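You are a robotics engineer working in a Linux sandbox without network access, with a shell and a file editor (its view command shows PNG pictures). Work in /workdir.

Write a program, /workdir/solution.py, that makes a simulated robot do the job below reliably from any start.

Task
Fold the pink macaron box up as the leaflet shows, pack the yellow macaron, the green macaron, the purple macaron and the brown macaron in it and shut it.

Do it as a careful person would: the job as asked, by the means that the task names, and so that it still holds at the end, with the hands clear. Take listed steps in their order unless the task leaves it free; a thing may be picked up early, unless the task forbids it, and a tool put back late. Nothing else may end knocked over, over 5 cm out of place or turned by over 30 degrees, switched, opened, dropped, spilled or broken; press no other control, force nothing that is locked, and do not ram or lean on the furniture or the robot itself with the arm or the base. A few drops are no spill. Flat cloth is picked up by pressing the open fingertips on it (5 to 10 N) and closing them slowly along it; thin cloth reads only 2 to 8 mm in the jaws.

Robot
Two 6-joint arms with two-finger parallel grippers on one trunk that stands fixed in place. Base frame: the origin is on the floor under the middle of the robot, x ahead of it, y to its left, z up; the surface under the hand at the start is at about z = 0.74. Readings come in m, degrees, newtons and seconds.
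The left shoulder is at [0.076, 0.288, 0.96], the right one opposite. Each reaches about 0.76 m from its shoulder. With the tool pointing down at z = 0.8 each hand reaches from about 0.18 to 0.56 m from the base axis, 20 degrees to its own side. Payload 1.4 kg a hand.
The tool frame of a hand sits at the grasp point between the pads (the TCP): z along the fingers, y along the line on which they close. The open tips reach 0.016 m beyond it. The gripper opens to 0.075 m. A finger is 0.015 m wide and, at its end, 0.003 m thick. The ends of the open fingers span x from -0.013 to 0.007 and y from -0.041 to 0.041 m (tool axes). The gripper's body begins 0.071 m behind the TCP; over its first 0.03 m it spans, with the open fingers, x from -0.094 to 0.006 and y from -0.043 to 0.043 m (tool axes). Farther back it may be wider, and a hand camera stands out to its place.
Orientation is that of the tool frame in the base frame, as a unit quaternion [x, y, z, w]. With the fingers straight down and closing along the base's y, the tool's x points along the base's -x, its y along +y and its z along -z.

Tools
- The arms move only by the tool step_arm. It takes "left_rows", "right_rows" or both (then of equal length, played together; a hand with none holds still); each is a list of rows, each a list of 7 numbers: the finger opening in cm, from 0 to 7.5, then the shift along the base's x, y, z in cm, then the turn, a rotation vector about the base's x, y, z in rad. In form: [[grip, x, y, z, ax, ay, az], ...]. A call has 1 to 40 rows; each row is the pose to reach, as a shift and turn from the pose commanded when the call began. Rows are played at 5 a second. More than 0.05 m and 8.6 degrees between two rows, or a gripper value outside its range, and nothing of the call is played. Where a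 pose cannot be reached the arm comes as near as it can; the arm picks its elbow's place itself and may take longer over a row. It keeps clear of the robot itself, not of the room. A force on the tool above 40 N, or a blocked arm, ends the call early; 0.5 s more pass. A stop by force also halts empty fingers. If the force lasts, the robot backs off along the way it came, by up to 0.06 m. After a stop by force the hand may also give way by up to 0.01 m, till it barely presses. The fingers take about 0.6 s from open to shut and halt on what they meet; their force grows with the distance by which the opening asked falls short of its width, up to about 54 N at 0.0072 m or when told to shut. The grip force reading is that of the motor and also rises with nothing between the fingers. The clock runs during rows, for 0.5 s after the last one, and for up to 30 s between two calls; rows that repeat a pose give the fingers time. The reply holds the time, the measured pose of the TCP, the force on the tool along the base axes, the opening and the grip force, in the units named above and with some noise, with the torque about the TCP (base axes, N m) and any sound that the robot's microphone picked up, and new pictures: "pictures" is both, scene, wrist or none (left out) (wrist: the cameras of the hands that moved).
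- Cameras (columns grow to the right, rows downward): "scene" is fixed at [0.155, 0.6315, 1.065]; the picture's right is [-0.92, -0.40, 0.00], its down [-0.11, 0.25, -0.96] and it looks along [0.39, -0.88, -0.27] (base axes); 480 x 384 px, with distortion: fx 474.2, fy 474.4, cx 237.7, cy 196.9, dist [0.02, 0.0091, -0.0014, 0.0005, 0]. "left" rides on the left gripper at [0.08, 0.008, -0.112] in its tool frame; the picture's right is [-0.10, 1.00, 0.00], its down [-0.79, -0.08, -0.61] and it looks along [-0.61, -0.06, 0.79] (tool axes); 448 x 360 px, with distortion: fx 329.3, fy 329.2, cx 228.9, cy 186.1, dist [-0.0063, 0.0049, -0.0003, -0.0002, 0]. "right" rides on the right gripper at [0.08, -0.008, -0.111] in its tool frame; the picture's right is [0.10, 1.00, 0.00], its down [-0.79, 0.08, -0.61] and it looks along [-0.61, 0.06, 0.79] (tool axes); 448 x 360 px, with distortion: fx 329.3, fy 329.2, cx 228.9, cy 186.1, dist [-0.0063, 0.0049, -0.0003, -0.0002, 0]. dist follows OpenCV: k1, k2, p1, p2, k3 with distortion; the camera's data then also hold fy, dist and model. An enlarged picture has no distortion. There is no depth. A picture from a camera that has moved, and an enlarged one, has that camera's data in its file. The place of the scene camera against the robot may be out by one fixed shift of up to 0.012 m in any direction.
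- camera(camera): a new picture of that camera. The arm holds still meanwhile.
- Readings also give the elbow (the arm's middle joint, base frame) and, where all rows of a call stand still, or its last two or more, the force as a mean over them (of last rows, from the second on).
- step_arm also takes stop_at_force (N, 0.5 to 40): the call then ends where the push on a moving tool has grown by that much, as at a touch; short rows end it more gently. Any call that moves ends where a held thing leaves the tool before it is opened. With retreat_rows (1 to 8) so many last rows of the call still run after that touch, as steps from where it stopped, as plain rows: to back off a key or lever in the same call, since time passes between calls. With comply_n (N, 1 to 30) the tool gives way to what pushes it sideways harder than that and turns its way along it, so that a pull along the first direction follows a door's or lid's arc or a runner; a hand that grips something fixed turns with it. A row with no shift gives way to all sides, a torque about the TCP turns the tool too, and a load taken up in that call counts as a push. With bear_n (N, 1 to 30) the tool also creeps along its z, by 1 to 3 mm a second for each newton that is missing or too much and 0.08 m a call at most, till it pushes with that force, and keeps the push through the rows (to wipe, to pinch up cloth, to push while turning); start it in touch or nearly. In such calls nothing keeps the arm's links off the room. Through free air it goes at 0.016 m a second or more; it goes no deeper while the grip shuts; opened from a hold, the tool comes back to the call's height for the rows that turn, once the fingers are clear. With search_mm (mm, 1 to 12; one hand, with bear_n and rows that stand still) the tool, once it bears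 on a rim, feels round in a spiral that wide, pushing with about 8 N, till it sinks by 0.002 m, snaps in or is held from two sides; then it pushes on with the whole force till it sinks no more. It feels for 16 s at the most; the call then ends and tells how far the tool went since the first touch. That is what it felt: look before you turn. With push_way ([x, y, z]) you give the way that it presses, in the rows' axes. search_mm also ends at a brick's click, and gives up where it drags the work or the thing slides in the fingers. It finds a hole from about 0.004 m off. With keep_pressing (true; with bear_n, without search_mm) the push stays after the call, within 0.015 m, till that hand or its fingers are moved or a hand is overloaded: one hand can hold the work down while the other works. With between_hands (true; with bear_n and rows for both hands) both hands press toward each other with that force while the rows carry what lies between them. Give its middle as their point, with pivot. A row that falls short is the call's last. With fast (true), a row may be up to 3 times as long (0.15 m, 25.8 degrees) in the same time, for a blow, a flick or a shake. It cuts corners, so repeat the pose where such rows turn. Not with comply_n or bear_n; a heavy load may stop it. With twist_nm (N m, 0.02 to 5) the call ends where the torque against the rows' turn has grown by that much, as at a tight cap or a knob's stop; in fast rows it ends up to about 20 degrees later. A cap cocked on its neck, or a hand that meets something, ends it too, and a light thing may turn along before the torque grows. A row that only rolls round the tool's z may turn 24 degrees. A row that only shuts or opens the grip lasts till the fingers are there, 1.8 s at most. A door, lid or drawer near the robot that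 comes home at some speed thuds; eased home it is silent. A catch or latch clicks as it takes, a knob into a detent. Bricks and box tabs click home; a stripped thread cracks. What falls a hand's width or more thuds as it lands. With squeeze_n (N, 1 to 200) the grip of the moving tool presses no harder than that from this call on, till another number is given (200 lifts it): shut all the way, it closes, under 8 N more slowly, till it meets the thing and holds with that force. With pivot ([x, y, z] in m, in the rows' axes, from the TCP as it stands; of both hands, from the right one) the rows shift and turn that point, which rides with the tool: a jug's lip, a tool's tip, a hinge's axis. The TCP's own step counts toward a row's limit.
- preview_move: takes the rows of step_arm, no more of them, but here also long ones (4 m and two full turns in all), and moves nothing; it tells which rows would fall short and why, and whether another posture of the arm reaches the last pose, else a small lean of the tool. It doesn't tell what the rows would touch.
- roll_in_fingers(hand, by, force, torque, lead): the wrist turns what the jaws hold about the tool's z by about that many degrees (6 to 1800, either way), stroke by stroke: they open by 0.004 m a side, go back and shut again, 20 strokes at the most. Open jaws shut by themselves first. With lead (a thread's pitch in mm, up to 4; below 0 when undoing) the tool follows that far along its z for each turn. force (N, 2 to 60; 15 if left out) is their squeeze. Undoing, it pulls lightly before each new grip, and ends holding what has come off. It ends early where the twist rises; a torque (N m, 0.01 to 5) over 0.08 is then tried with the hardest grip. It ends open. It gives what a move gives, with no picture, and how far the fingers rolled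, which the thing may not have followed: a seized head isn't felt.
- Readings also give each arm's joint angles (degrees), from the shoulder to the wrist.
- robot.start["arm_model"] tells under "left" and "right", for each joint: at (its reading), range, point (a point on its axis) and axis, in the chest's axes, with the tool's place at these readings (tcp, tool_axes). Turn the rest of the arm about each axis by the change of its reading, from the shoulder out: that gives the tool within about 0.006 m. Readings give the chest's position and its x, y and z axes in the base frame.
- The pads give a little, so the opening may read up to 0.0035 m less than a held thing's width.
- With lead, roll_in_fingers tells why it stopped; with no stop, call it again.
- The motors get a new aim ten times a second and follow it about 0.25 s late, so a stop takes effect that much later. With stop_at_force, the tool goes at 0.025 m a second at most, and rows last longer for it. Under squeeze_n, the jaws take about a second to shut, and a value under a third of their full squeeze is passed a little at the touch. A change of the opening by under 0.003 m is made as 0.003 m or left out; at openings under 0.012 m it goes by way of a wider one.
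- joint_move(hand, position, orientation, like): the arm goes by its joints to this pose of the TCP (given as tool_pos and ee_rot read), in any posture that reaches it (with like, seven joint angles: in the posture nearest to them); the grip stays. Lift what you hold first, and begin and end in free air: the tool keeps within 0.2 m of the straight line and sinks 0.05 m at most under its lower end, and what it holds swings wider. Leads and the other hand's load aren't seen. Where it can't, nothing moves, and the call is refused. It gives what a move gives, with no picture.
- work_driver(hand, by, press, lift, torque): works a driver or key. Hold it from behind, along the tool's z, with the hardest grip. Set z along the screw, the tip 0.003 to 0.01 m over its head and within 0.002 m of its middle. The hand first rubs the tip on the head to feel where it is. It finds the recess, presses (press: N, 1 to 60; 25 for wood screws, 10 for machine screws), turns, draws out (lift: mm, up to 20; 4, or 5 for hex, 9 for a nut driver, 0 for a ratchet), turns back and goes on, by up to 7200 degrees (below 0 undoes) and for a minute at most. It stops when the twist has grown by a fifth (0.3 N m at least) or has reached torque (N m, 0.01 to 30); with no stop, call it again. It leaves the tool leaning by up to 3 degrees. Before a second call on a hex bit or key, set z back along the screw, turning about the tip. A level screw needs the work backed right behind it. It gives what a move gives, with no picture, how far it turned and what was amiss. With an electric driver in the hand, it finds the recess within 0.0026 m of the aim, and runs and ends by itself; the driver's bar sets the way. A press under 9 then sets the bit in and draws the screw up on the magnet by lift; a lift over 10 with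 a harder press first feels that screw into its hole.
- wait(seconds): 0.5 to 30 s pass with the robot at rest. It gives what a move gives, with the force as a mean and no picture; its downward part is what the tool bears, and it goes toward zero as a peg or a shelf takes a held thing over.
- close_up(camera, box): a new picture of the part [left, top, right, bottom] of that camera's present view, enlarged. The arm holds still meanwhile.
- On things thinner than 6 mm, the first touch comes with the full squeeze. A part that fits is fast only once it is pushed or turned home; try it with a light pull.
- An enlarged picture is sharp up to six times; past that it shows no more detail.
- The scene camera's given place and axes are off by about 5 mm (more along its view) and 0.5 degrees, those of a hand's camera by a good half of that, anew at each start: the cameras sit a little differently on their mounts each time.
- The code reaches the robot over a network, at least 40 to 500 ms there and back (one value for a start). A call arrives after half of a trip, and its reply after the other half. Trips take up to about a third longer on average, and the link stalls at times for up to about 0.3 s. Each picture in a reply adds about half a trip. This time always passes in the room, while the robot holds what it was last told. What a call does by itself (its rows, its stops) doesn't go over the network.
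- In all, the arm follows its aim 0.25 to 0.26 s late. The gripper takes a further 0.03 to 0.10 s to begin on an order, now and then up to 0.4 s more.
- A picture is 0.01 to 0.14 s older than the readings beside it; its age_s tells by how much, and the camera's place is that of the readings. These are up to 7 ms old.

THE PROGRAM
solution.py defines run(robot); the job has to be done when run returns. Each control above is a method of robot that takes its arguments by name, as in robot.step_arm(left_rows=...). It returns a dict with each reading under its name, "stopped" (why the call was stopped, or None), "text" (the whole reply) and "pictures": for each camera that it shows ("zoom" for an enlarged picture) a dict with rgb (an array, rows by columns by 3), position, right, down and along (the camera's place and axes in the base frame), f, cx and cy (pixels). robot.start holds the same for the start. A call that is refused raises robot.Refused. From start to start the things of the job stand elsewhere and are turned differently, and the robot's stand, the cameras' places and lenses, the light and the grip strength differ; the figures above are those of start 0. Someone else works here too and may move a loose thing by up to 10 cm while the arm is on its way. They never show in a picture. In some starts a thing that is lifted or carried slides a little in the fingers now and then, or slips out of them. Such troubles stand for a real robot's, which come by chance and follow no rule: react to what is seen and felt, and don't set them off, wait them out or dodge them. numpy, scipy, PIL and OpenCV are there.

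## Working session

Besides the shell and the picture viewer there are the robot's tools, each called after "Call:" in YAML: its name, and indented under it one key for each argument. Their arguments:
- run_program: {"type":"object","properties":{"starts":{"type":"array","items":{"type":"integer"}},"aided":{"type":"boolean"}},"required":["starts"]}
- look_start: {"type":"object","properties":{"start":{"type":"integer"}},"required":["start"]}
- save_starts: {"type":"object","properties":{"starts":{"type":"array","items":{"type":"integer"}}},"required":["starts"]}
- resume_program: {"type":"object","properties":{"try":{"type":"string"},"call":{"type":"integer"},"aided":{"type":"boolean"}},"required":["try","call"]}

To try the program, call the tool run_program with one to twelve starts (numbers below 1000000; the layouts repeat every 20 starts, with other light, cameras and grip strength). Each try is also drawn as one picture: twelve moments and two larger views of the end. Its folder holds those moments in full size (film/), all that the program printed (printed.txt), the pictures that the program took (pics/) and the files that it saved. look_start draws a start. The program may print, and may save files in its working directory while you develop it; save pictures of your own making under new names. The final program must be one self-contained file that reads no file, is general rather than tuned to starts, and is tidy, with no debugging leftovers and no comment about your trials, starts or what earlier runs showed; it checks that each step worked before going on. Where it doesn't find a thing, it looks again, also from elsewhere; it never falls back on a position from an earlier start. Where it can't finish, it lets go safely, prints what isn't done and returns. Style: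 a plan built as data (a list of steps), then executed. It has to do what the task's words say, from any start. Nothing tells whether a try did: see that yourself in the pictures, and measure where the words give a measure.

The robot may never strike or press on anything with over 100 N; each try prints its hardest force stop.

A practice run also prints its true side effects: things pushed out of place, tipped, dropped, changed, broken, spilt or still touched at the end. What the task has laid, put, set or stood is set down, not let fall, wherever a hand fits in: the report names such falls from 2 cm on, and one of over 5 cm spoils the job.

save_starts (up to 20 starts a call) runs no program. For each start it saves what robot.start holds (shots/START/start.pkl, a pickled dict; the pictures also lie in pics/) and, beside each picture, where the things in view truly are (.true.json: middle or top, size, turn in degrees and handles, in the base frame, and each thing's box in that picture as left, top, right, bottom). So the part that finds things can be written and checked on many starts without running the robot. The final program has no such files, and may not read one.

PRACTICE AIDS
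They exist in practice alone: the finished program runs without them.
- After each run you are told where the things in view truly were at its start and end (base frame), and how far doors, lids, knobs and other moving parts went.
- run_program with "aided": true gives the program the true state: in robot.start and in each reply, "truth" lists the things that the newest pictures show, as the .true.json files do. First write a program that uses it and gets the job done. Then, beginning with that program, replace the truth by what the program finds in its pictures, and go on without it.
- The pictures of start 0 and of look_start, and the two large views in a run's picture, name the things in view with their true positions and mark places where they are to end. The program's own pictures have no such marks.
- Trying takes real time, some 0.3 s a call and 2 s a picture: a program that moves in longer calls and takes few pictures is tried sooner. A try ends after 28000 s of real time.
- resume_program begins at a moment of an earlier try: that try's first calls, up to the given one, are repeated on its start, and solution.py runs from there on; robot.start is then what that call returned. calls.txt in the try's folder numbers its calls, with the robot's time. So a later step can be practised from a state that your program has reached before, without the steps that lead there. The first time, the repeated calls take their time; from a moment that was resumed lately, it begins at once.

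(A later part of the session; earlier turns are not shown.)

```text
truly, parts that move: pink macaron box left back ear turns from 90 (shut) to 0 (open) degrees: 0 at the start, -74.6 to 168.2 on the way, 89.4 at the end; pink macaron box back wall turns from 90 (shut) to 0 (open) degrees: -0 at the start, -1.3 to 90.5 on the way, 87.5 at the end; pink macaron box left side turns from 90 (shut) to 0 (open) degrees: -0 at the start, -0 to 159.7 on the way, 89.6 at the end; pink macaron box left lid wing turns from 90 (shut) to 0 (open) degrees: 0 at the start, -0.3 to 172 on the way, 96.3 at the end; pink macaron box lid turns from 90 (shut) to 0 (open) degrees: -0 at the start, -1.8 to 94.1 on the way, 94.1 at the end; pink macaron box wall top turns from 90 (shut) to 0 (open) degrees: -0 at the start, -0 to 99.8 on the way, 86.1 at the end; pink macaron box front wall turns from 90 (shut) to 0 (open) degrees: -0 at the start, -0.1 to 90.5 on the way, 89.4 at the end; pink macaron box inner wall turns from 90 (shut) to 0 (open) degrees: 0 at the start, -0.4 to 111.3 on the way, 93 at the end
12x2 | x=339 y=80 fbe~90 bac~35 far~90 fw=96 lid=94 rid=86 fro=89 inn=93 nfe=90 ffe=90 nea=90 fla=86 nbe~89 nw=96

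start 74: the program ran to its end; ended at 1260 s after 689 calls; force stops 0; side effects: none; picture: runs/093_start74/film.png
truly, at the start (base frame, m): pink macaron box middle [0.384, 0.032, 0.741], turned -162.0 degrees; macaron middle [0.595, 0.07, 0.757], turned 90.0 degrees; pink macaron box inside top [0.385, 0.03, 0.743], turned -162.0 degrees; macaron middle [0.595, -0.01, 0.757], turned 130.0 degrees; macaron middle [0.595, -0.09, 0.757], turned 170.0 degrees; macaron middle [0.595, -0.17, 0.757], turned -150.0 degrees; pink macaron box right lid wing middle [0.363, -0.184, 0.741], turned to 0.0 degrees (shut 90.0, open 0.0); pink macaron box right back ear middle [0.323, -0.092, 0.741], turned to 0.0 degrees (shut 90.0, open 0.0); pink macaron box lid middle [0.443, -0.155, 0.741], turned to 0.0 degrees (shut 90.0, open 0.0); pink macaron box wall top middle [0.345, 0.154, 0.741], turned to -0.0 degrees (shut 90.0, open 0.0); pink macaron box front wall middle [0.354, 0.128, 0.741], turned to -0.0 degrees (shut 90.0, open 0.0); pink macaron box lid flap middle [0.47, -0.242, 0.741], turned to 0.0 degrees (shut 90.0, open 0.0); pink macaron box inner wall middle [0.337, 0.18, 0.741], turned to 0.0 degrees (shut 90.0, open 0.0); pink macaron box right front ear middle [0.262, 0.101, 0.741], turned to -0.0 degrees (shut 90.0, open 0.0); pink macaron box back wall middle [0.414, -0.064, 0.741], turned to -0.0 degrees (shut 90.0, open 0.0); pink macaron box right side middle [0.293, 0.003, 0.741], turned to -0.0 degrees (shut 90.0, open 0.0)
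truly, at the end (base frame, m): pink macaron box middle [0.348, 0.076, 0.741], turned 180.0 degrees; pink macaron box inside top [0.348, 0.074, 0.743], turned 180.0 degrees; pink macaron box wall top middle [0.349, 0.15, 0.79], turned to 88.8 degrees (shut 90.0, open 0.0); pink macaron box front wall middle [0.349, 0.153, 0.766], turned to 89.4 degrees (shut 90.0, open 0.0); pink macaron box lid flap middle [0.348, 0.141, 0.764], turned to 84.8 degrees (shut 90.0, open 0.0); pink macaron box lid middle [0.348, 0.069, 0.786], turned to 94.9 degrees (shut 90.0, open 0.0); pink macaron box right side middle [0.277, 0.076, 0.766], turned to 90.3 degrees (shut 90.0, open 0.0); pink macaron box right lid wing middle [0.283, 0.072, 0.768], turned to 95.0 degrees (shut 90.0, open 0.0); pink macaron box left lid wing middle [0.413, 0.071, 0.768], turned to 96.4 degrees (shut 90.0, open 0.0); pink macaron box left side middle [0.42, 0.076, 0.766], turned to 89.7 degrees (shut 90.0, open 0.0); pink macaron box back wall middle [0.348, -0.002, 0.766], turned to 87.6 degrees (shut 90.0, open 0.0); pink macaron box right back ear middle [0.303, 0.003, 0.765], turned to 89.4 degrees (shut 90.0, open 0.0); beaded ring middle [0.38, 0.345, 0.745], turned -90.0 degrees; ribbed ring middle [0.475, 0.345, 0.747], turned -90.0 degrees; roller handle middle [0.57, 0.345, 0.767], turned -90.0 degrees; long plate middle [0.595, -0.05, 0.743], turned -90.0 degrees
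truly, parts that move: pink macaron box right lid wing turns from 90 (shut) to 0 (open) degrees: 0 at the start, 0 to 172 on the way, 95 at the end; pink macaron box right back ear turns from 90 (shut) to 0 (open) degrees: 0 at the start, -77.3 to 162.9 on the way, 89.4 at the end; pink macaron box lid turns from 90 (shut) to 0 (open) degrees: 0 at the start, -1.7 to 94.9 on the way, 94.9 at the end; pink macaron box wall top turns from 90 (shut) to 0 (open) degrees: -0 at the start, -0 to 98.1 on the way, 88.8 at the end; pink macaron box front wall turns from 90 (shut) to 0 (open) degrees: -0 at the start, -0.1 to 90.5 on the way, 89.4 at the end; pink macaron box lid flap turns from 90 (shut) to 0 (open) degrees: 0 at the start, -12.4 to 129.3 on the way, 84.8 at the end; pink macaron box inner wall turns from 90 (shut) to 0 (open) degrees: 0 at the start, -3.3 to 104.9 on the way, 90.4 at the end; pink macaron box right front ear turns from 90 (shut) to 0 (open) degrees: -0 at the start, -77.4 to 168.7 on the way, 89.6 at the end
 | x=348 y=76 nw=95 nbe~90 lid=95 rid=89 fro=89 fla=85 inn=90 nfe=90 bac~35 nea=90 ffe=90 far~90 fbe~90 fw=96
```

```bash
cd /workdir; ls; wc -l src/*; cat src/c_calibration.py
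```

```text
dev
pics
runs
shots
solution.py
src
start0
t
  362 src/a_core.py
  318 src/b_vision.py
   86 src/c_calibration.py
  292 src/d_job.py
  246 src/e_tray.py
  206 src/f_lid.py
  140 src/g_pack.py
   58 src/x_looks.py
  102 src/y_plan.py
 1810 total


# ---------------------------------------------------------------- the arms' errors

POSE_SPREADS = dict(x=25, y=25, z=20, roll=6, pitch=6, yaw=6)
POSE_NOISE = vec(.3, .3, .3, .08, .08, .08)


class Sighting:
    """The pose of the flat blank as one view has it."""

    def __init__(self, view, state, reach):
        self.view = view
        view.renew()
        if reach:
            state = search([view], state, reach, reach / 5)
        fit = Fit([view], state, POSE_SPREADS, (20, 14, 9, 5, 3) if reach else (6, 3, 2))
        self.good = fit.count > 40 and fit.share > .55
        self.frame = box_frame(fit.state)
        spread = np.linalg.inv(fit.information + 1e-4 * np.eye(6)) + np.diag(POSE_NOISE ** 2)
        self.weights = np.linalg.cholesky(np.linalg.inv(spread)).T

    def miss(self, errors, blank):
        origin, axes = compose(self.view.camera, inverse(self.view.camera_with(errors)), blank)
        return self.weights @ np.r_[origin - self.frame[0], np.degrees(log_turn(self.frame[1].T @ axes))]


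class Fingertips:
    """Where an arm's camera sees the ends of its open fingers."""
    ENDS = np.array([[5.2, -39.5, 16], [5.2, 39.5, 16]])

    def __init__(self, views):
        self.view = views[0]
        light = np.sort([view.light / view.level for view in views], 0)[-2]
        self.pixels = np.array([self.apex(light, *np.round(pixel).astype(int) - 16)
                                for pixel in self.expected(self.view.arm.errors)])

    @staticmethod
    def apex(light, left, top):
        window = cv2.resize(light[top:top + 32, left:left + 32], None, fx=4, fy=4, interpolation=cv2.INTER_CUBIC)
        dark = window < (np.median(window[:10]) + np.percentile(window, 3)) / 2
        row = min(np.argmax(dark.sum(1) > 3), 119)
        return left + (dark[row + 8] @ np.arange(128) / max(dark[row + 8].sum(), 1) - 1.5) / 4, top + (row - 1.5) / 4

    def expected(self, errors):
        origin, axes = self.view.arm.lens(errors)
        return self.view.pixels((self.ENDS - origin) @ axes)

    def miss(self, errors, blank):
        return np.r_[(self.expected(errors) - self.pixels).ravel() / .7, 0, 0]


def adjust(sightings, state):
    """Sets the arms' errors so that all sightings show one blank on the table; gives its state and each one's miss."""
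    arms = list(dict.fromkeys(sighting.view.arm for sighting in sightings))

    def misses(x):
        errors, blank = dict(zip(arms, USUAL_ERRORS + ERROR_SPREAD * x[3:].reshape(len(arms), -1))), placed(*x[:3])
        return np.array([sighting.miss(errors[sighting.view.arm], blank) for sighting in sightings])

    def cost(x):
        rows = misses(x)
        return np.r_[x[3:], (rows / (1 + (rows ** 2).mean(1, keepdims=True) / 16) ** .25).ravel()]

    first = [[state['x'], state['y'], state['yaw']]] + [(arm.errors - USUAL_ERRORS) / ERROR_SPREAD for arm in arms]
    x = least_squares(cost, np.concatenate(first), max_nfev=12, ftol=1e-3).x
    for arm, change in zip(arms, x[3:].reshape(len(arms), -1)):
        arm.errors = USUAL_ERRORS + ERROR_SPREAD * change
    return dict(zip(('x', 'y', 'yaw'), x[:3])), np.sqrt((misses(x) ** 2).mean(1))


def calibrate(views):
    """Finds one arm's errors from its views of the flat blank; gives the sightings that agree, and the blank's state."""
    views[0].arm.errors = USUAL_ERRORS.copy()
    for view in views:
        view.renew()
    state = search(views[::3], dict(x=320, y=30, yaw=0), 160, 45)
    sightings = [Fingertips(views)]
    for view in views:
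        sighting = Sighting(view, state, 40 if len(sightings) < 5 else 20)
        if sighting.good:
            sightings.append(sighting)
            state, _ = adjust(sightings, state)
    sightings = sightings[:1] + [sighting for sighting in (Sighting(view, state, 0) for view in views) if sighting.good]
    state, misses = adjust(sightings, state)
    return [sighting for sighting, miss in zip(sightings, misses) if miss < 3.5], state
```

```bash
cd /workdir; cat src/d_job.py
```

```text
# ---------------------------------------------------------------- what the robot knows

# Poses for the left hand (x, y, z, yaw, lean to x, lean to y); the right hand's are their mirror images.
HOME, AWAY = (300, 240, 180, 0, 0, 0), (310, 330, 220, 0, -10, 10)
SURVEY = [(280, 160, 160, 0, 0, 30), (290, 180, 100, 0, 10, 50), (300, 40, 140, 30, 20, 55), (265, 140, 90, -30, 0, 10),
          (310, 100, 90, -60, 20, 10), (330, 120, 70, -60, 0, 50), (275, 100, 70, -90, 10, 50),
          (340, 170, 140, -90, 20, 30), (380, 180, 80, -120, -20, 20), (340, 170, 150, -120, 0, -20)]
ALONG, ACROSS, ASIDE = (0, 120, 130, -90, 0, 10), (-20, 115, 125, 0, 5, 12), (0, 210, 150, 0, 0, 12)
PINNING = dict(left=vec(-8, 24, 0, -24, -8, 41), right=vec(-18, 21, 0, 0, -4, 32))
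PINNING_CLOSE = vec(0, 6, 0, -6, 6, -1)
DRAGGING = dict(left=[(0, 35), (30, 35), (50, 35)], right=[(20, -195), (50, -195), (55, -150)])
# For each kind of work: the least x of the box that keeps the hands off the robot, and its least distance from the plate;
# then the least x and the yaw that do where the plate's edge is nearer than NARROW.
ROOM = {'far': (304, 139, 270, 0), 'near': (340, 108, 333, -6), 'far ears': (304, 116, 303, 0),
        'near ears': (328, 108, 327, -6), 'front': (308, 108, 307, 0)}
NARROW = 438
SIDES = {'far': 1, 'near': -1}
MACARONS = list(MACARON_HUES)


def mirrored(arm, pose):
    u, v, z, yaw, to_u, to_v = pose
    return vec(u, arm.side * v, z), lean(arm.side * yaw, to_u, arm.side * to_v)


class Job:
    """The hands, and the box and the macarons as last seen.

    `holder` is the hand that pins the card, `loaded` the one that holds a macaron,
    and `carrying` the height at which the left hand holds the front wall, or 0.
    `fixed` names the creases that can no longer move.
    """

    def __init__(self, robot):
        self.hands = Hands(robot)
        self.left, self.right = self.arms = self.hands.arms
        self.move, self.move_both = self.hands.move, self.hands.move_both
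        self.box, self.macarons, self.packed, self.row, self.plate = {}, {}, {}, None, None
        self.holder, self.loaded, self.carrying = None, None, 0
        self.packer, self.taken_from, self.fixed = self.left, None, ()

    def use(self, frame):
        for arm in self.arms:
            arm.frame = frame

    def believe(self, **changes):
        """Notes a change of the box, and takes its place on the table as the hands' frame."""
        self.box.update(changes)
        self.use(placed(self.box['x'], self.box['y'], self.box['yaw']))

    def angle(self, *creases):
        return sum(self.box.get(name, 0) for name in creases)

    def rise(self, arm, height=95):
        """Takes the push off a hand and lifts it straight up."""
        arm.tip = FINGERTIP
        place = arm.aimed()
        self.move(arm, (place,), (place + 3 * Z,), (vec(*place[:2], max(place[2] + 3, height)),), step=15)

    def park(self, arm, pose=ALONG):
        """Brings the open hand to a pose; the right hand goes over the lid where that stands up."""
        place, axes = mirrored(arm, pose)
        height = 215 if arm is self.right and 20 < self.angle('back') < 80 else 95
        self.rise(arm, height)
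        self.move(arm, (vec(*place[:2], max(place[2], height)), axes, None if arm is self.loaded else 75), (place,), step=40, angle=8)
        if not arm.sure:
            self.hands.swing(arm, place + 8 * Z, axes)
            self.move(arm, (place,))
        if self.holder is arm:
            self.holder = None

    def park_away(self, arm, pose=AWAY):
        """Parks a hand at a pose that is given in the world."""
        self.use(WORLD)
        self.park(arm, pose)
        self.believe()

    def observe(self, arms, *scans):
        """Looks at the box. Each scan lists choices for creases that may stand far from where they are believed to."""
        views, fits = [self.hands.look(arm) for arm in arms], []
        for reach in (0, 20, 120):
            fits.append(self.fit(views, search(views, self.box, reach, reach / 3) if reach else self.box, scans))
            if fits[-1].count > 40 and fits[-1].share > .65:
                break
        best = max(fits, key=lambda fit: min(fit.count, 60) * fit.share)
        if best.count < 30 or best.share < .5:
            raise Trouble('the box was not seen')
        self.believe(**on_table(best.state))
        return views

    def fit(self, views, state, scans):
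        for _ in range(2):
            for choices in scans:
                state = scan(views, state, choices)
            loose = [key for key in state if key not in self.fixed]
            spreads = {**dict.fromkeys(loose, 5), **dict(x=6, y=6, yaw=3, z=1, roll=.4, pitch=.4)}
            fit = Fit(views, state, spreads, (10, 6, 4, 3))
            state = on_table(fit.state)
        return fit

    def hover(self, arm, stop):
        """Brings a hand to a stop over the box, and follows the box if it has been moved meanwhile."""
        for _ in range(4):
            self.move(arm, stop, step=20)
            self.observe([arm])
            if np.linalg.norm(arm.aimed() - stop[0]) < 6:
                return
        raise Trouble('the box does not stay in its place')

    def inspect(self, arm, pose, *scans):
        self.park(arm, pose)
        self.observe([arm], *scans)

    def steer(self, arm, place):
        """Leads the tip to a place in free air, and makes up for how far friction leaves it short."""
        self.move(arm, (place,), step=6, hold=2)
        for _ in range(2):
            miss = place - arm.at()
            if np.linalg.norm(miss) < 2:
                break
            self.move(arm, (arm.aimed() + np.clip(.7 * miss, -4, 4),), hold=2)

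    def touch(self, arm, place, steps=12):
        """Lowers the tip from this place till it bears on something; gives that height."""
        self.move(arm, (place + 2 * Z,), step=6)
        self.move(arm, (place,), step=1)
        for _ in range(steps):
            place = place - 1.2 * Z
            self.move(arm, (place,), step=1, hold=2)
            if arm.torques()[1] > 1.6:
                return arm.at()[2]
        raise Trouble('nothing was felt under the finger')

    def bear(self, arm, place, force):
        """Presses the tip down with this force on what lies just under this place."""
        place = vec(*place[:2], self.touch(arm, place))
        for _ in range(3):
            self.move(arm, (place, None, None, -force * Z))
            excess = -arm.felt()[0][2] - force
            if abs(excess) < 3:
                break
            place = place + excess / 7 * Z

    def track(self, arm, stops):
        """Leads the tip through stops one by one, making up for how far the load has bent the arm."""
        extra = ORIGIN
        for place, *rest in stops:
            self.move(arm, (place + extra, *rest), step=3)
            push, reached = arm.felt()
            if np.linalg.norm(push) < 18:
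                extra = np.clip(extra + .8 * (place - reached), -vec(30, 30, 10), vec(30, 30, 10))


# ---------------------------------------------------------------- getting ready

def survey(job):
    """Learns the arms' errors from views of the flat blank, and finds the blank and the macarons."""
    job.use(WORLD)
    for arm in job.arms:
        job.hands.swing(arm, *mirrored(arm, HOME))
    views, sightings = [], []
    for arm in job.arms:
        pictures = []
        for pose in SURVEY:
            job.move(arm, (*mirrored(arm, pose), 75), step=45, angle=8, hold=2)
            pictures.append(job.hands.picture(arm))
        job.move(arm, mirrored(arm, HOME), step=45, angle=8)
        arm.white = white_of(pictures[:5])
        views += [View(arm, picture) for picture in pictures]
        agreeing, state = calibrate(views[-len(SURVEY):])
        if len(agreeing) < len(SURVEY) - 2:
            raise Trouble('the views of the blank do not agree')
        sightings += agreeing
    state, _ = adjust(sightings, state)
    if max(abs(arm.errors[BASE_SHIFT]).max() for arm in job.arms) > 22:
        raise Trouble('the two hands saw the blank in different places')
    drift = np.mean([view.camera_with(view.arm.errors)[0] - camera_frame(view.picture)[0] for view in views], 0) * (1, 1, 0)
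    state.update(x=state['x'] - drift[0], y=state['y'] - drift[1])
    for arm in job.arms:
        arm.errors[BASE_SHIFT] -= drift
    for view in views:
        view.renew()
    note_macarons(job, views)
    job.believe(**state)


def note_macarons(job, views):
    """Notes where the macarons lie, the middle of their row, and the near edge of the plate under it."""
    seen = place_macarons(views, job.row)
    if len(seen) < 2:
        raise Trouble('the macarons were not seen')
    job.macarons.update(seen)
    job.row = np.median(list(seen.values()), 0)
    job.plate = job.row[0] - 35


def place_macarons(views, middle, short=110):
    """Each macaron's place, as most views have it; things of its colour far from the middle of their row do not count."""
    found = {colour: [entry for view in views for entry in find_macarons(view, colour)] for colour in MACARONS}
    every = [place for entries in found.values() for _, place in entries]
    places = {}
    for colour, entries in found.items():
        offsets = [place - (np.median(every, 0) if middle is None else middle) for _, place in entries]
        near = [entry for entry, (x, y, _) in zip(entries, offsets) if -short < x < 110 and abs(y) < 240]
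        groups = [[(score, place) for score, place in near if np.linalg.norm(place - centre) < 12] for _, centre in near]
        if groups:
            best = max(groups, key=lambda group: sum(score for score, _ in group))
            places[colour] = np.median([place for _, place in best], 0)
    return places


def nudge_plate(job):
    """Slides the plate back with a fingertip, across the small gap behind it."""
    arm = job.left if job.row[1] > 0 else job.right
    place = vec(job.plate - 16, job.row[1], 0)
    job.use(WORLD)
    job.move(arm, (place + 110 * Z, lean(-90 * arm.side, -10, 15 * arm.side), 0), (place + 18 * Z,))
    place[2] = job.touch(arm, place + 5.5 * Z) + 1.5
    job.track(arm, [(place + way * X, None, None, np.clip(way / 6, 0, 3) * X) for way in range(3, 34, 5)])
    job.move(arm, (arm.felt()[1],), (arm.felt()[1] + vec(-12, 0, 6),), step=6)
    job.believe()


def look_at_plate(job):
    views = []
    for arm in job.arms:
        job.park_away(arm, (job.plate - 90, max(arm.side * job.row[1] + 60, 140), 180, 0, 0, 10))
        views.append(job.hands.look(arm))
    note_macarons(job, views)


def drag(job, x, y, yaw):
    """Slides the card to this place under a finger of each hand."""
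    spots = {}
    for arm in job.arms:
        job.park(arm)
        origin, axes = arm.frame
        spot = max((vec(*spot, 3) for spot in DRAGGING[arm.name]), key=lambda spot: min((origin + axes @ spot)[0], 260))
        spots[arm] = spot, lean(-90 * arm.side, 0, 15 * arm.side)
    job.move_both({arm: [(spot + 90 * Z, axes, 0), (spot + 15 * Z,)] for arm, (spot, axes) in spots.items()})
    for arm, (spot, _) in spots.items():
        spot[2] = job.touch(arm, spot + 2.5 * Z)
    job.move_both({arm: [(spot, None, None, -5 * Z)] for arm, (spot, _) in spots.items()})
    for arm, (spot, _) in spots.items():
        spot[:2] = arm.felt()[1][:2]
    first, last = vec(job.box['x'], job.box['y'], job.box['yaw']), vec(x, y, yaw)
    job.use(WORLD)
    paths = {arm: [compose(placed(*first + (last - first) * k), spot) for k in np.linspace(0, 1, 20)] for arm, spot in spots.items()}
    pushes = {arm: 2.8 * unit(path[-1][0] - path[0][0], 10) - 5 * Z for arm, path in paths.items()}
    job.move_both({arm: [(*pose, None, pushes[arm]) for pose in path[1:]] for arm, path in paths.items()}, hold=3)
    for _ in range(4):
        misses = {arm: (path[-1][0] - arm.felt()[1]) * (1, 1, 0) for arm, path in paths.items()}
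        if max(map(np.linalg.norm, misses.values())) < 3:
            break
        job.move_both({arm: [(arm.aimed() + miss + np.clip(-5 - arm.felt()[0][2], -2, 8) / 8 * Z, None, None, pushes[arm])]
                       for arm, miss in misses.items()}, step=4, hold=2)
    job.move_both({arm: [(vec(*arm.felt()[1][:2], spot[2]),)] for arm, (spot, _) in spots.items()})
    job.believe(x=x, y=y, yaw=yaw)
    for arm in job.arms:
        job.park(arm)
    job.observe(job.arms)


def pin(job, holder):
    """Presses the box's floor on the table with one hand."""
    worker = job.hands.other(holder)
    job.park(worker)
    job.park(holder)
    spot, axes = mirrored(holder, PINNING[holder.name] + PINNING_CLOSE * (job.box['x'] < 298))
    job.move(holder, (spot + 90 * Z, axes, 0), (spot + 25 * Z,))
    job.holder = holder
    job.bear(holder, spot + 5.5 * Z, 23)
    job.observe([worker])


def station(job, worker, work):
    """Brings the box to where there is room for this work, and pins it with the other hand."""
    holder = job.hands.other(worker)
    low, gap, narrow_low, narrow_yaw = ROOM[work]
    low, yaw = (narrow_low, narrow_yaw) if job.plate < NARROW else (low, 0)
    high = np.clip(job.plate - gap, low + 10, 374)
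    for _ in range(7):
        slack = 6 if job.holder is holder else 0
        if not (low - slack <= job.box['x'] <= high + slack and abs(job.box['y'] - 20) < 25 and abs(job.box['yaw'] - yaw) < 7 + slack / 2):
            drag(job, np.clip(high - 7, low + 5, 355), 20, yaw)
        elif job.holder is not holder or np.linalg.norm((holder.at() - mirrored(holder, PINNING[holder.name])[0])[:2]) > 22:
            pin(job, holder)
        else:
            return
    raise Trouble('the box could not be brought to its place')
```

```bash
cd /workdir; cat src/a_core.py
```

```text
"""Folds the pink macaron box, packs the four macarons and shuts it.

Lengths are in mm and angles in degrees; joint angles alone are in radians.
The world frame is the robot's base frame, raised to the table's top.
The box frame (u, v, z) lies under the middle of the box's floor: u points away
from the robot, v toward the front wall. A frame is a pair (origin, axes).
"""
import re
from collections import namedtuple
from contextlib import suppress
from functools import partial
from itertools import product

import cv2
import numpy as np
from scipy.ndimage import map_coordinates
from scipy.optimize import least_squares
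from scipy.spatial.transform import Rotation

X, Y, Z = np.eye(3)
ORIGIN = np.zeros(3)
WORLD = (ORIGIN, np.eye(3))
DOWN = np.diag([-1., 1., -1.])
TABLE = 740.


class Trouble(Exception):
    """A step did not go as it should."""


# ---------------------------------------------------------------- geometry

def vec(*values):
    return np.array(values, float)


def cos_sin(angle):
    return np.cos(np.radians(angle)), np.sin(np.radians(angle))


def unit(vector, least=1e-9):
    return vector / max(np.linalg.norm(vector), least)


def cross(a, b):
    return a[..., [1, 2, 0]] * b[..., [2, 0, 1]] - a[..., [2, 0, 1]] * b[..., [1, 2, 0]]


def exp_turn(radians):
    return cv2.Rodrigues(np.asarray(radians, float))[0]


def log_turn(axes):
    if np.trace(axes) < 2.9999:
        return cv2.Rodrigues(axes)[0].ravel()
    return (axes - axes.T)[[2, 0, 1], [1, 2, 0]] / 2


def turn(degrees):
    """The rotation by a rotation vector in degrees."""
    return exp_turn(np.radians(degrees))


def squared(axes):
    """The rotation nearest to a rounded matrix."""
    left, _, right = np.linalg.svd(np.array(axes, float))
    return left @ right


def compose(*frames):
    origin, axes = WORLD
    for shift, rotation in frames:
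        origin, axes = origin + axes @ shift, axes @ rotation
    return origin, axes


def inverse(frame):
    return -frame[1].T @ frame[0], frame[1].T


def about(point, rotation):
    return point - rotation @ point, rotation


def placed(x, y, yaw=0):
    return vec(x, y, 0), turn(yaw * Z)


def lean(yaw, to_u=0, to_v=0):
    """Tool axes: fingers down, turned by yaw, the wrist leaning toward +u and +v."""
    return turn([-to_v, to_u, 0]) @ turn(yaw * Z) @ DOWN


# ---------------------------------------------------------------- the arms

JOINTS = [0, 1, 3, 4, 5, 6]
LINK_MASSES = vec(0, 1.47, .98, .47, .4, .65)
USUAL_TORQUES = vec(0, 8, 4.7, 0, 0, 0)
SERVO_GIVE = 1 / vec(350, 350, 300, 25, 22, 12)
SERVO_LAG = np.radians([.08, .28, .16, .46, .43, .55])
JOINT_FRICTION = vec(.49, 0, .84, .2, .165, .115)
TORQUE_NOISE = vec(.4, .6, .6, .15, .13, .1)
FINGERTIP = vec(0, 0, 16)

# An arm's errors: joint offsets, sag per N m, shift and tilt of its base, shift and tilt of its camera.
OFFSET, SAG, BASE_SHIFT, BASE_TILT, CAMERA_SHIFT, CAMERA_TILT = (
    slice(0, 6), slice(6, 12), slice(12, 15), slice(15, 18), slice(18, 21), slice(21, 24))
USUAL_ERRORS = np.r_[np.zeros(6), 0, .05, 0, .55, 1.35, 0, np.zeros(12)]
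ERROR_SPREAD = np.r_[1.5, 1.5, 1.5, 4, 4, 4, 1e-3, .05, .05, .25, .4, 1e-3,
                     10, 10, 6, .8, .8, .5, 2.5, 2.5, 2.5, .35, .35, .35]


class Chain:
    """An arm's kinematics as its motors read them."""

    def __init__(self, model, chest):
        self.rest = np.radians(np.array(model['at'])[JOINTS])
        self.limits = np.radians(np.array(model['range'])[JOINTS] + (1, -1)).T
        self.points = (np.array(model['point'])[JOINTS] + chest) * 1000
        self.axes = np.array(model['axis'])[JOINTS]
        self.axes /= np.linalg.norm(self.axes, axis=1)[:, None]
        self.tool = (np.array(model['tcp']) + chest) * 1000, squared(np.array(model['tool_axes']).T)

    def forward(self, q):
        """The tool's place and axes, and a point and the direction of each joint's axis."""
        shift, rotation = WORLD
        points, axes = [], []
        for point, axis, angle in zip(self.points, self.axes, q - self.rest):
            points.append(rotation @ point + shift)
            axes.append(rotation @ axis)
            step = exp_turn(axis * angle)
            shift, rotation = shift + rotation @ (point - step @ point), rotation @ step
        return rotation @ self.tool[0] + shift, rotation @ self.tool[1], np.array(points), np.array(axes)

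    def solve(self, place, rotation, q, limits=(-np.inf, np.inf)):
        """The joint angles for a pose; where a joint is at its limit, the place counts more than the turn."""
        for _ in range(40):
            now, turned, points, axes = self.forward(q)
            miss = np.r_[place - now, 40 * log_turn(rotation @ turned.T)]
            jacobian = np.vstack([cross(axes, now - points).T, 40 * axes.T])
            for _ in range(2):
                step = np.linalg.solve(jacobian.T @ jacobian + .1 * np.eye(6), jacobian.T @ miss)
                jacobian = jacobian * ~np.where(step > 0, q >= limits[1], q <= limits[0])
            q = np.clip(q + step * min(1, .4 / max(abs(step).max(), 1e-9)), *limits)
            if abs(step).max() < 1e-3:
                break
        return q

    def gravity(self, q):
        """The torques of the arm's own weight about its joints."""
        _, rotation, p, axes = self.forward(q)
        centres = np.array([p[0], *(p[1:4] + p[2:5]) / 2, p[5], p[5] + 30 * rotation[:, 2]])
        masses = np.cumsum(LINK_MASSES[::-1])[::-1]
        levers = np.cumsum((LINK_MASSES[:, None] * centres)[::-1], 0)[::-1] - masses[:, None] * p
        return (cross(levers, -9.81e-3 * Z) * axes).sum(1)


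class Arm:
    """One arm: its errors, its readings and its last command.

    Poses are those of the point `tip` of the tool, in the frame `frame`.
    """

    def __init__(self, name, start):
        self.name = name
        self.side = 1 if name == 'left' else -1
        self.chain = Chain(start['arm_model'][name], np.array(start['chest position']))
        self.errors = USUAL_ERRORS.copy()
        self.frame, self.tip = WORLD, FINGERTIP
        self.read(start)
        self.mount = compose(inverse(self.chain.forward(self.q)[:2]), camera_frame(start['pictures'][name]))
        self.white = np.ones(3)
        self.grip = self.width
        self.settle(self.q)

    def read(self, reply):
        def reading(key):
            return np.array(reply[f'{self.name}_{key}'], float)
        self.q = self.chain.solve(reading('tool_pos') * 1000, Rotation.from_quat(reading('ee_rot')).as_matrix(),
                                  np.radians(reading('joint angles')[JOINTS]))
        self.force = reading('mean force' if f'{self.name}_mean force' in reply else 'force')
        self.moment = reading('moment')
        self.width = float(reading('grip_width')) * 1000

    def settle(self, q, sure=False):
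        """Notes that the arm is now commanded to stay at q; after a stop, that is known only roughly."""
        self.aim = self.sent = q
        self.sure = sure
        self.way, self.push = np.zeros(6), ORIGIN

    def bend(self, errors, torques):
        return np.radians(errors[OFFSET] + errors[SAG] * (torques - USUAL_TORQUES))

    def base(self, errors):
        """The frame of the readings, in the world."""
        return compose((errors[BASE_SHIFT] - TABLE * Z, np.eye(3)),
                       about(self.chain.points[0], turn(errors[BASE_TILT])))

    def tool(self, q, errors=None, torques=None):
        """Where the tool truly is in the world."""
        errors = self.errors if errors is None else errors
        torques = self.chain.gravity(q) if torques is None else torques
        return compose(self.base(errors), self.chain.forward(q + self.bend(errors, torques))[:2])

    def lens(self, errors):
        """Where the camera truly is in the tool's frame."""
        return compose(self.mount, (errors[CAMERA_SHIFT], turn(errors[CAMERA_TILT])))

    def pose(self, q):
        place, axes = compose(inverse(self.frame), self.tool(q))
        return place + axes @ self.tip, axes

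    def at(self):
        return self.pose(self.q)[0]

    def aimed(self):
        return self.pose(self.aim)[0]

    def solve(self, place, axes, q):
        """The readings at which the tip truly has this pose."""
        goal = compose(inverse(self.base(self.errors)), self.frame, (place - axes @ self.tip, axes))
        bend = self.bend(self.errors, self.chain.gravity(q))
        true = self.chain.solve(*goal, q + bend, self.chain.limits + bend)
        return true - self.bend(self.errors, self.chain.gravity(true - bend))

    def levers(self, q):
        """Joint torques per newton at the tip."""
        place, rotation, points, axes = self.chain.forward(q)
        return cross(axes, place + rotation @ self.tip - points) @ self.base(self.errors)[1].T @ self.frame[1] / 1000

    def give(self, q, push):
        """How far the joints yield when the tip pushes with this force."""
        return (SERVO_GIVE + abs(np.radians(self.errors[SAG]))) * (self.levers(q) @ push)

    def torques(self):
        place, _, points, axes = self.chain.forward(self.q)
        return -(cross(axes, place - points) @ self.force / 1000 + axes @ self.moment)

    def felt(self):
        """The force with which the tip pushes, and where the tip then is."""
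        levers = self.levers(self.q)
        push = np.linalg.lstsq(levers / TORQUE_NOISE[:, None],
                               (self.torques() - JOINT_FRICTION * self.way) / TORQUE_NOISE, rcond=None)[0]
        return push, self.pose(self.q - abs(np.radians(self.errors[SAG])) * (levers @ push))[0]

    def route(self, stops, step, angle):
        """Joint commands along stops (place, axes, opening, push); what a stop leaves out stays, but for the push."""
        rows = []
        q, way, grip, push = self.aim, self.way, self.grip, self.push
        place, axes = self.pose(q)
        for stop in stops:
            to_place, to_axes, to_grip, to_push = (
                old if new is None else np.array(new, float)
                for old, new in zip((place, axes, grip, ORIGIN), (*stop, None, None, None)))
            swing = log_turn(to_axes @ axes.T)
            count = max(1, int(np.ceil(max(np.linalg.norm(to_place - place) / step,
                                           np.degrees(np.linalg.norm(swing)) / angle,
                                           np.linalg.norm(to_push - push) / 4) - .01)))
            for k in np.arange(1, count + 1) / count:
                last, q = q, self.solve(place + (to_place - place) * k, exp_turn(swing * k) @ axes, q)
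                way = np.clip(way + (q - last) / np.radians(.04), -1, 1)
                force = push + (to_push - push) * k
                rows.append(dict(aim=q, way=way, push=force, grip=float(grip + (to_grip - grip) * k),
                                 sent=np.clip(q + SERVO_LAG * way + self.give(q, force), *self.chain.limits)))
            place, axes, grip, push = to_place, to_axes, to_grip, to_push
        return rows

    def row_count(self, first, second):
        """Into how many rows the way between two commands has to be cut."""
        (a, a_axes), (b, b_axes) = self.chain.forward(first)[:2], self.chain.forward(second)[:2]
        swing = np.degrees(np.linalg.norm(log_turn(b_axes @ a_axes.T)))
        return int(np.ceil(max(np.linalg.norm(b - a) / 46, swing / 8.2, 1)))

    def encode(self, rows):
        """Rows as step_arm takes them."""
        place, axes = self.chain.forward(self.sent)[:2]
        poses = [self.chain.forward(row['sent'])[:2] for row in rows]
        return [[float(np.clip(row['grip'], 0, 75)) / 10, *((p - place) / 10).tolist(), *log_turn(r @ axes.T).tolist()]
                for row, (p, r) in zip(rows, poses)]


class Hands:
    """Moves the two arms and takes their pictures."""

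    def __init__(self, robot):
        self.robot = robot
        self.left, self.right = self.arms = Arm('left', robot.start), Arm('right', robot.start)
        self.heard = ''

    def other(self, arm):
        return self.right if arm is self.left else self.left

    def call(self, control, **arguments):
        try:
            reply = getattr(self.robot, control)(**arguments)
        except self.robot.Refused as refusal:
            raise Trouble(f'the robot refused: {refusal}') from refusal
        if 'left_tool_pos' in reply:
            for arm in self.arms:
                arm.read(reply)
        self.heard += ''.join(re.findall(r'heard:.*', reply['text']))
        return reply

    def move(self, arm, *stops, **options):
        self.move_both({arm: stops}, **options)

    def move_both(self, stops, step=25, angle=7, hold=1, **options):
        """Leads each arm along its stops, with at most `step` and `angle` to a row."""
        routes = {arm: arm.route(its_stops, step, angle) for arm, its_stops in stops.items()}
        length = max(map(len, routes.values())) + hold
        rows = {arm: [] for arm in routes}
        for i in range(length):
            ends = {arm: (rows[arm][-1]['sent'] if i else arm.sent, route[min(i, len(route) - 1)])
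                    for arm, route in routes.items()}
            count = max(arm.row_count(first, row['sent']) for arm, (first, row) in ends.items())
            for arm, (first, row) in ends.items():
                rows[arm] += blend(first, row, count)
        self.play(rows, options)

    def play(self, rows, options):
        restarts = 0
        while any(rows.values()):
            reply = self.call('step_arm', **{f'{arm.name}_rows': arm.encode(rows[arm][:40]) for arm in rows}, **options)
            if reply['stopped']:
                for arm in self.arms:
                    arm.settle(arm.q)
                restarts += 1
                if 'left the tool' not in reply['text'] or restarts > 3:
                    raise Trouble(f"the move was stopped: {reply['stopped']}")
                done = int(re.search(r'stopped in row (\d+)', reply['text']).group(1)) - 1
                rows = {arm: blend(arm.q, rows[arm][done], 4) + rows[arm][done + 1:] for arm in rows}
                continue
            for arm in rows:
                vars(arm).update(rows[arm][:40][-1])
            if 'short' in reply['text']:
                for arm in rows:
                    arm.settle(arm.q)
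                raise Trouble('a pose was out of reach')
            rows = {arm: rows[arm][40:] for arm in rows}

    def swing(self, arm, place, axes):
        """Moves an arm by its joints through free air; this also makes its command exactly known."""
        q = arm.solve(np.array(place, float), axes, arm.q)
        place, axes = arm.chain.forward(q)[:2]
        self.call('joint_move', hand=arm.name, position=(place / 1000).tolist(),
                  orientation=Rotation.from_matrix(axes).as_quat().tolist(),
                  like=np.insert(np.degrees(q), 2, 0).tolist())
        arm.settle(q, sure=True)

    def picture(self, arm):
        return dict(self.call('camera', camera=arm.name)['pictures'][arm.name], q=arm.q)

    def look(self, arm):
        return View(arm, self.picture(arm))


def blend(first, row, count):
    return [dict(row, sent=first + (row['sent'] - first) * k / count) for k in range(1, count + 1)]


def camera_frame(picture):
    return np.array(picture['position']) * 1000, squared(np.c_[picture['right'], picture['down'], picture['along']])
```

```bash
cd /workdir; cat t/cal.py; cat t/base.py; ls runs/093_start62 | head; head -c 1500 runs/093_start62/printed.txt
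```

```text
from base import *
import time,cv2
S=load('c'); globals().update({k:v for k,v in vars(S).items() if not k.startswith('__')})
n=int(sys.argv[1]); D=pickle.load(open(glob.glob(f'../runs/*_start{n}/log.pkl')[0],'rb'))
arms={h:Arm(h,D['start']) for h in('left','right')}; views=[]
for h,a in arms.items(): a.white=white_of([e['pic'] for e in D['log'] if e['arm']==h][:2])
for e in D['log']:
    if e['tag']=='home': continue
    a=arms[e['arm']]; a.q=e['q']; views.append(View(a,e['pic']))
def draw(v,state):
    im=v.picture['rgb'].copy(); names,local,px,nm=v.outline(panel_frames(state,box_frame(state))); ed,found,hid=v.edges(px,nm,3)
    for p,f,h in zip(px,found,hid): cv2.circle(im,tuple(np.round(p).astype(int).tolist()),1,(0,255,0) if f else (0,0,255) if h else (255,0,0),-1)
    return im
t=time.time(); allS=[]
for a in arms.values(): ss,state=calibrate([v for v in views if v.arm is a]); allS+=ss
state,m=adjust(allS,state); print([round(float(v),1) for v in state.values()],m,'%.0fs'%(time.time()-t))
for a in arms.values(): print(a.errors.round(1).tolist())
for v in views: v.renew()
for c in MACARON_COLOURS: print(c,*['%d:%.2f(%.0f %.0f)'%(i,s,*p[:2]) for i,v in enumerate(views) for s,p in find_macarons(v,c)])
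import sys,os,glob,pickle,json,types
os.environ['OMP_NUM_THREADS']='1'
import numpy as np
np.set_printoptions(precision=1,suppress=True,linewidth=170)
def load(upto='z'):
    m=types.ModuleType('sol'); sys.modules['sol']=m
    exec(compile(''.join(open(f).read() for f in sorted(glob.glob('/workdir/src/*.py')) if os.path.basename(f)[0]<=upto),'sol','exec'),m.__dict__); return m
LAY=[(342,-54,18,544,-150),(269,-62,-10,444,-213),(332,-8,7,538,-139),(322,75,-23,538,-71),(355,13,-18,545,11),(318,9,6,537,0),(337,-35,-18,545,0),(323,26,2,484,-198),(381,69,-34,595,-120),(317,-60,-1,495,0),(357,-44,-13,542,0),(261,-13,7,491,0),(391,2,-17,589,0),(274,37,-21,491,0),(384,32,18,595,-170),(303,136,5,481,0),(229,154,5,436,-62),(297,52,-10,485,0),(273,40,2,487,0),(273,46,-23,495,0)]
def start(n): return pickle.load(open(f'/workdir/shots/{n}/start.pkl','rb'))
def things(n): return {t['name']:t for f in sorted(glob.glob(f'/workdir/shots/{n}/pics/*.true.json')) for t in json.load(open(f))['things']}
def boxpts(lo,hi,st=8):
    g=np.stack(np.meshgrid(*[np.linspace(a,b,max(2,int((b-a)/st)+1)) for a,b in zip(lo,hi)],indexing='ij'),-1).reshape(-1,3)
    return g[((g==lo)|(g==hi)).any(1)]
_H={}
def hand(g,side=1):
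    g=round(g)
    if (g,side) in _H: return _H[g,side]
    f=[]
    for z in np.linspace(16,-71,14):
        th=3+(min(16-z,70))/70*19; x0=max(-94,-11-(16-z)*1.2)
        for x in np.linspace(x0,7,max(2,int((7-x0)/8))):
            for s in(1,-1): f+=[[x,s*(g/2+th),z],[x,s*g/2,z]]
    rest=[boxpts([-94,-43,-101],[6,43,-71]),[[-42.5+30*np.cos(t),30*np.sin(t),z] for t in np.arange(0,6.28,.4) for z in np.arange(-105,-200,-10)],boxpts([-14,-14,-14],[14,14,14],7)+[80,8*side,-112],[[x,0,-125] for x in range(-10,70,8)]]
    _H[g,side]=np.vstack([f]+rest),len(f); return _H[g,side]
LIM=np.array([[-148,173],[-88,118],[2,175],[-88,88],[2,178],[-118,118]])
def montage(ims,cols,w,path='/tmp/g.png'):
    import cv2
    ims=[cv2.resize(np.ascontiguousarray(i),(w,int(w*.8)),interpolation=cv2.INTER_AREA) for i in ims]; ims+=[ims[0]*0]*(-len(ims)%cols)
    cv2.imwrite(path,np.vstack([np.hstack(ims[i:i+cols]) for i in range(0,len(ims),cols)])[...,::-1])
calls.txt
film
film.png
log.pkl
log.txt
pics
printed.txt
solution.py
states.pkl
find the blank and the macarons: the views of the blank do not agree
find the blank and the macarons: the views of the blank do not agree
find the blank and the macarons: the views of the blank do not agree
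FAILED 0 find the blank and the macarons
0x3 | x=332 y=-8 yaw=7
```

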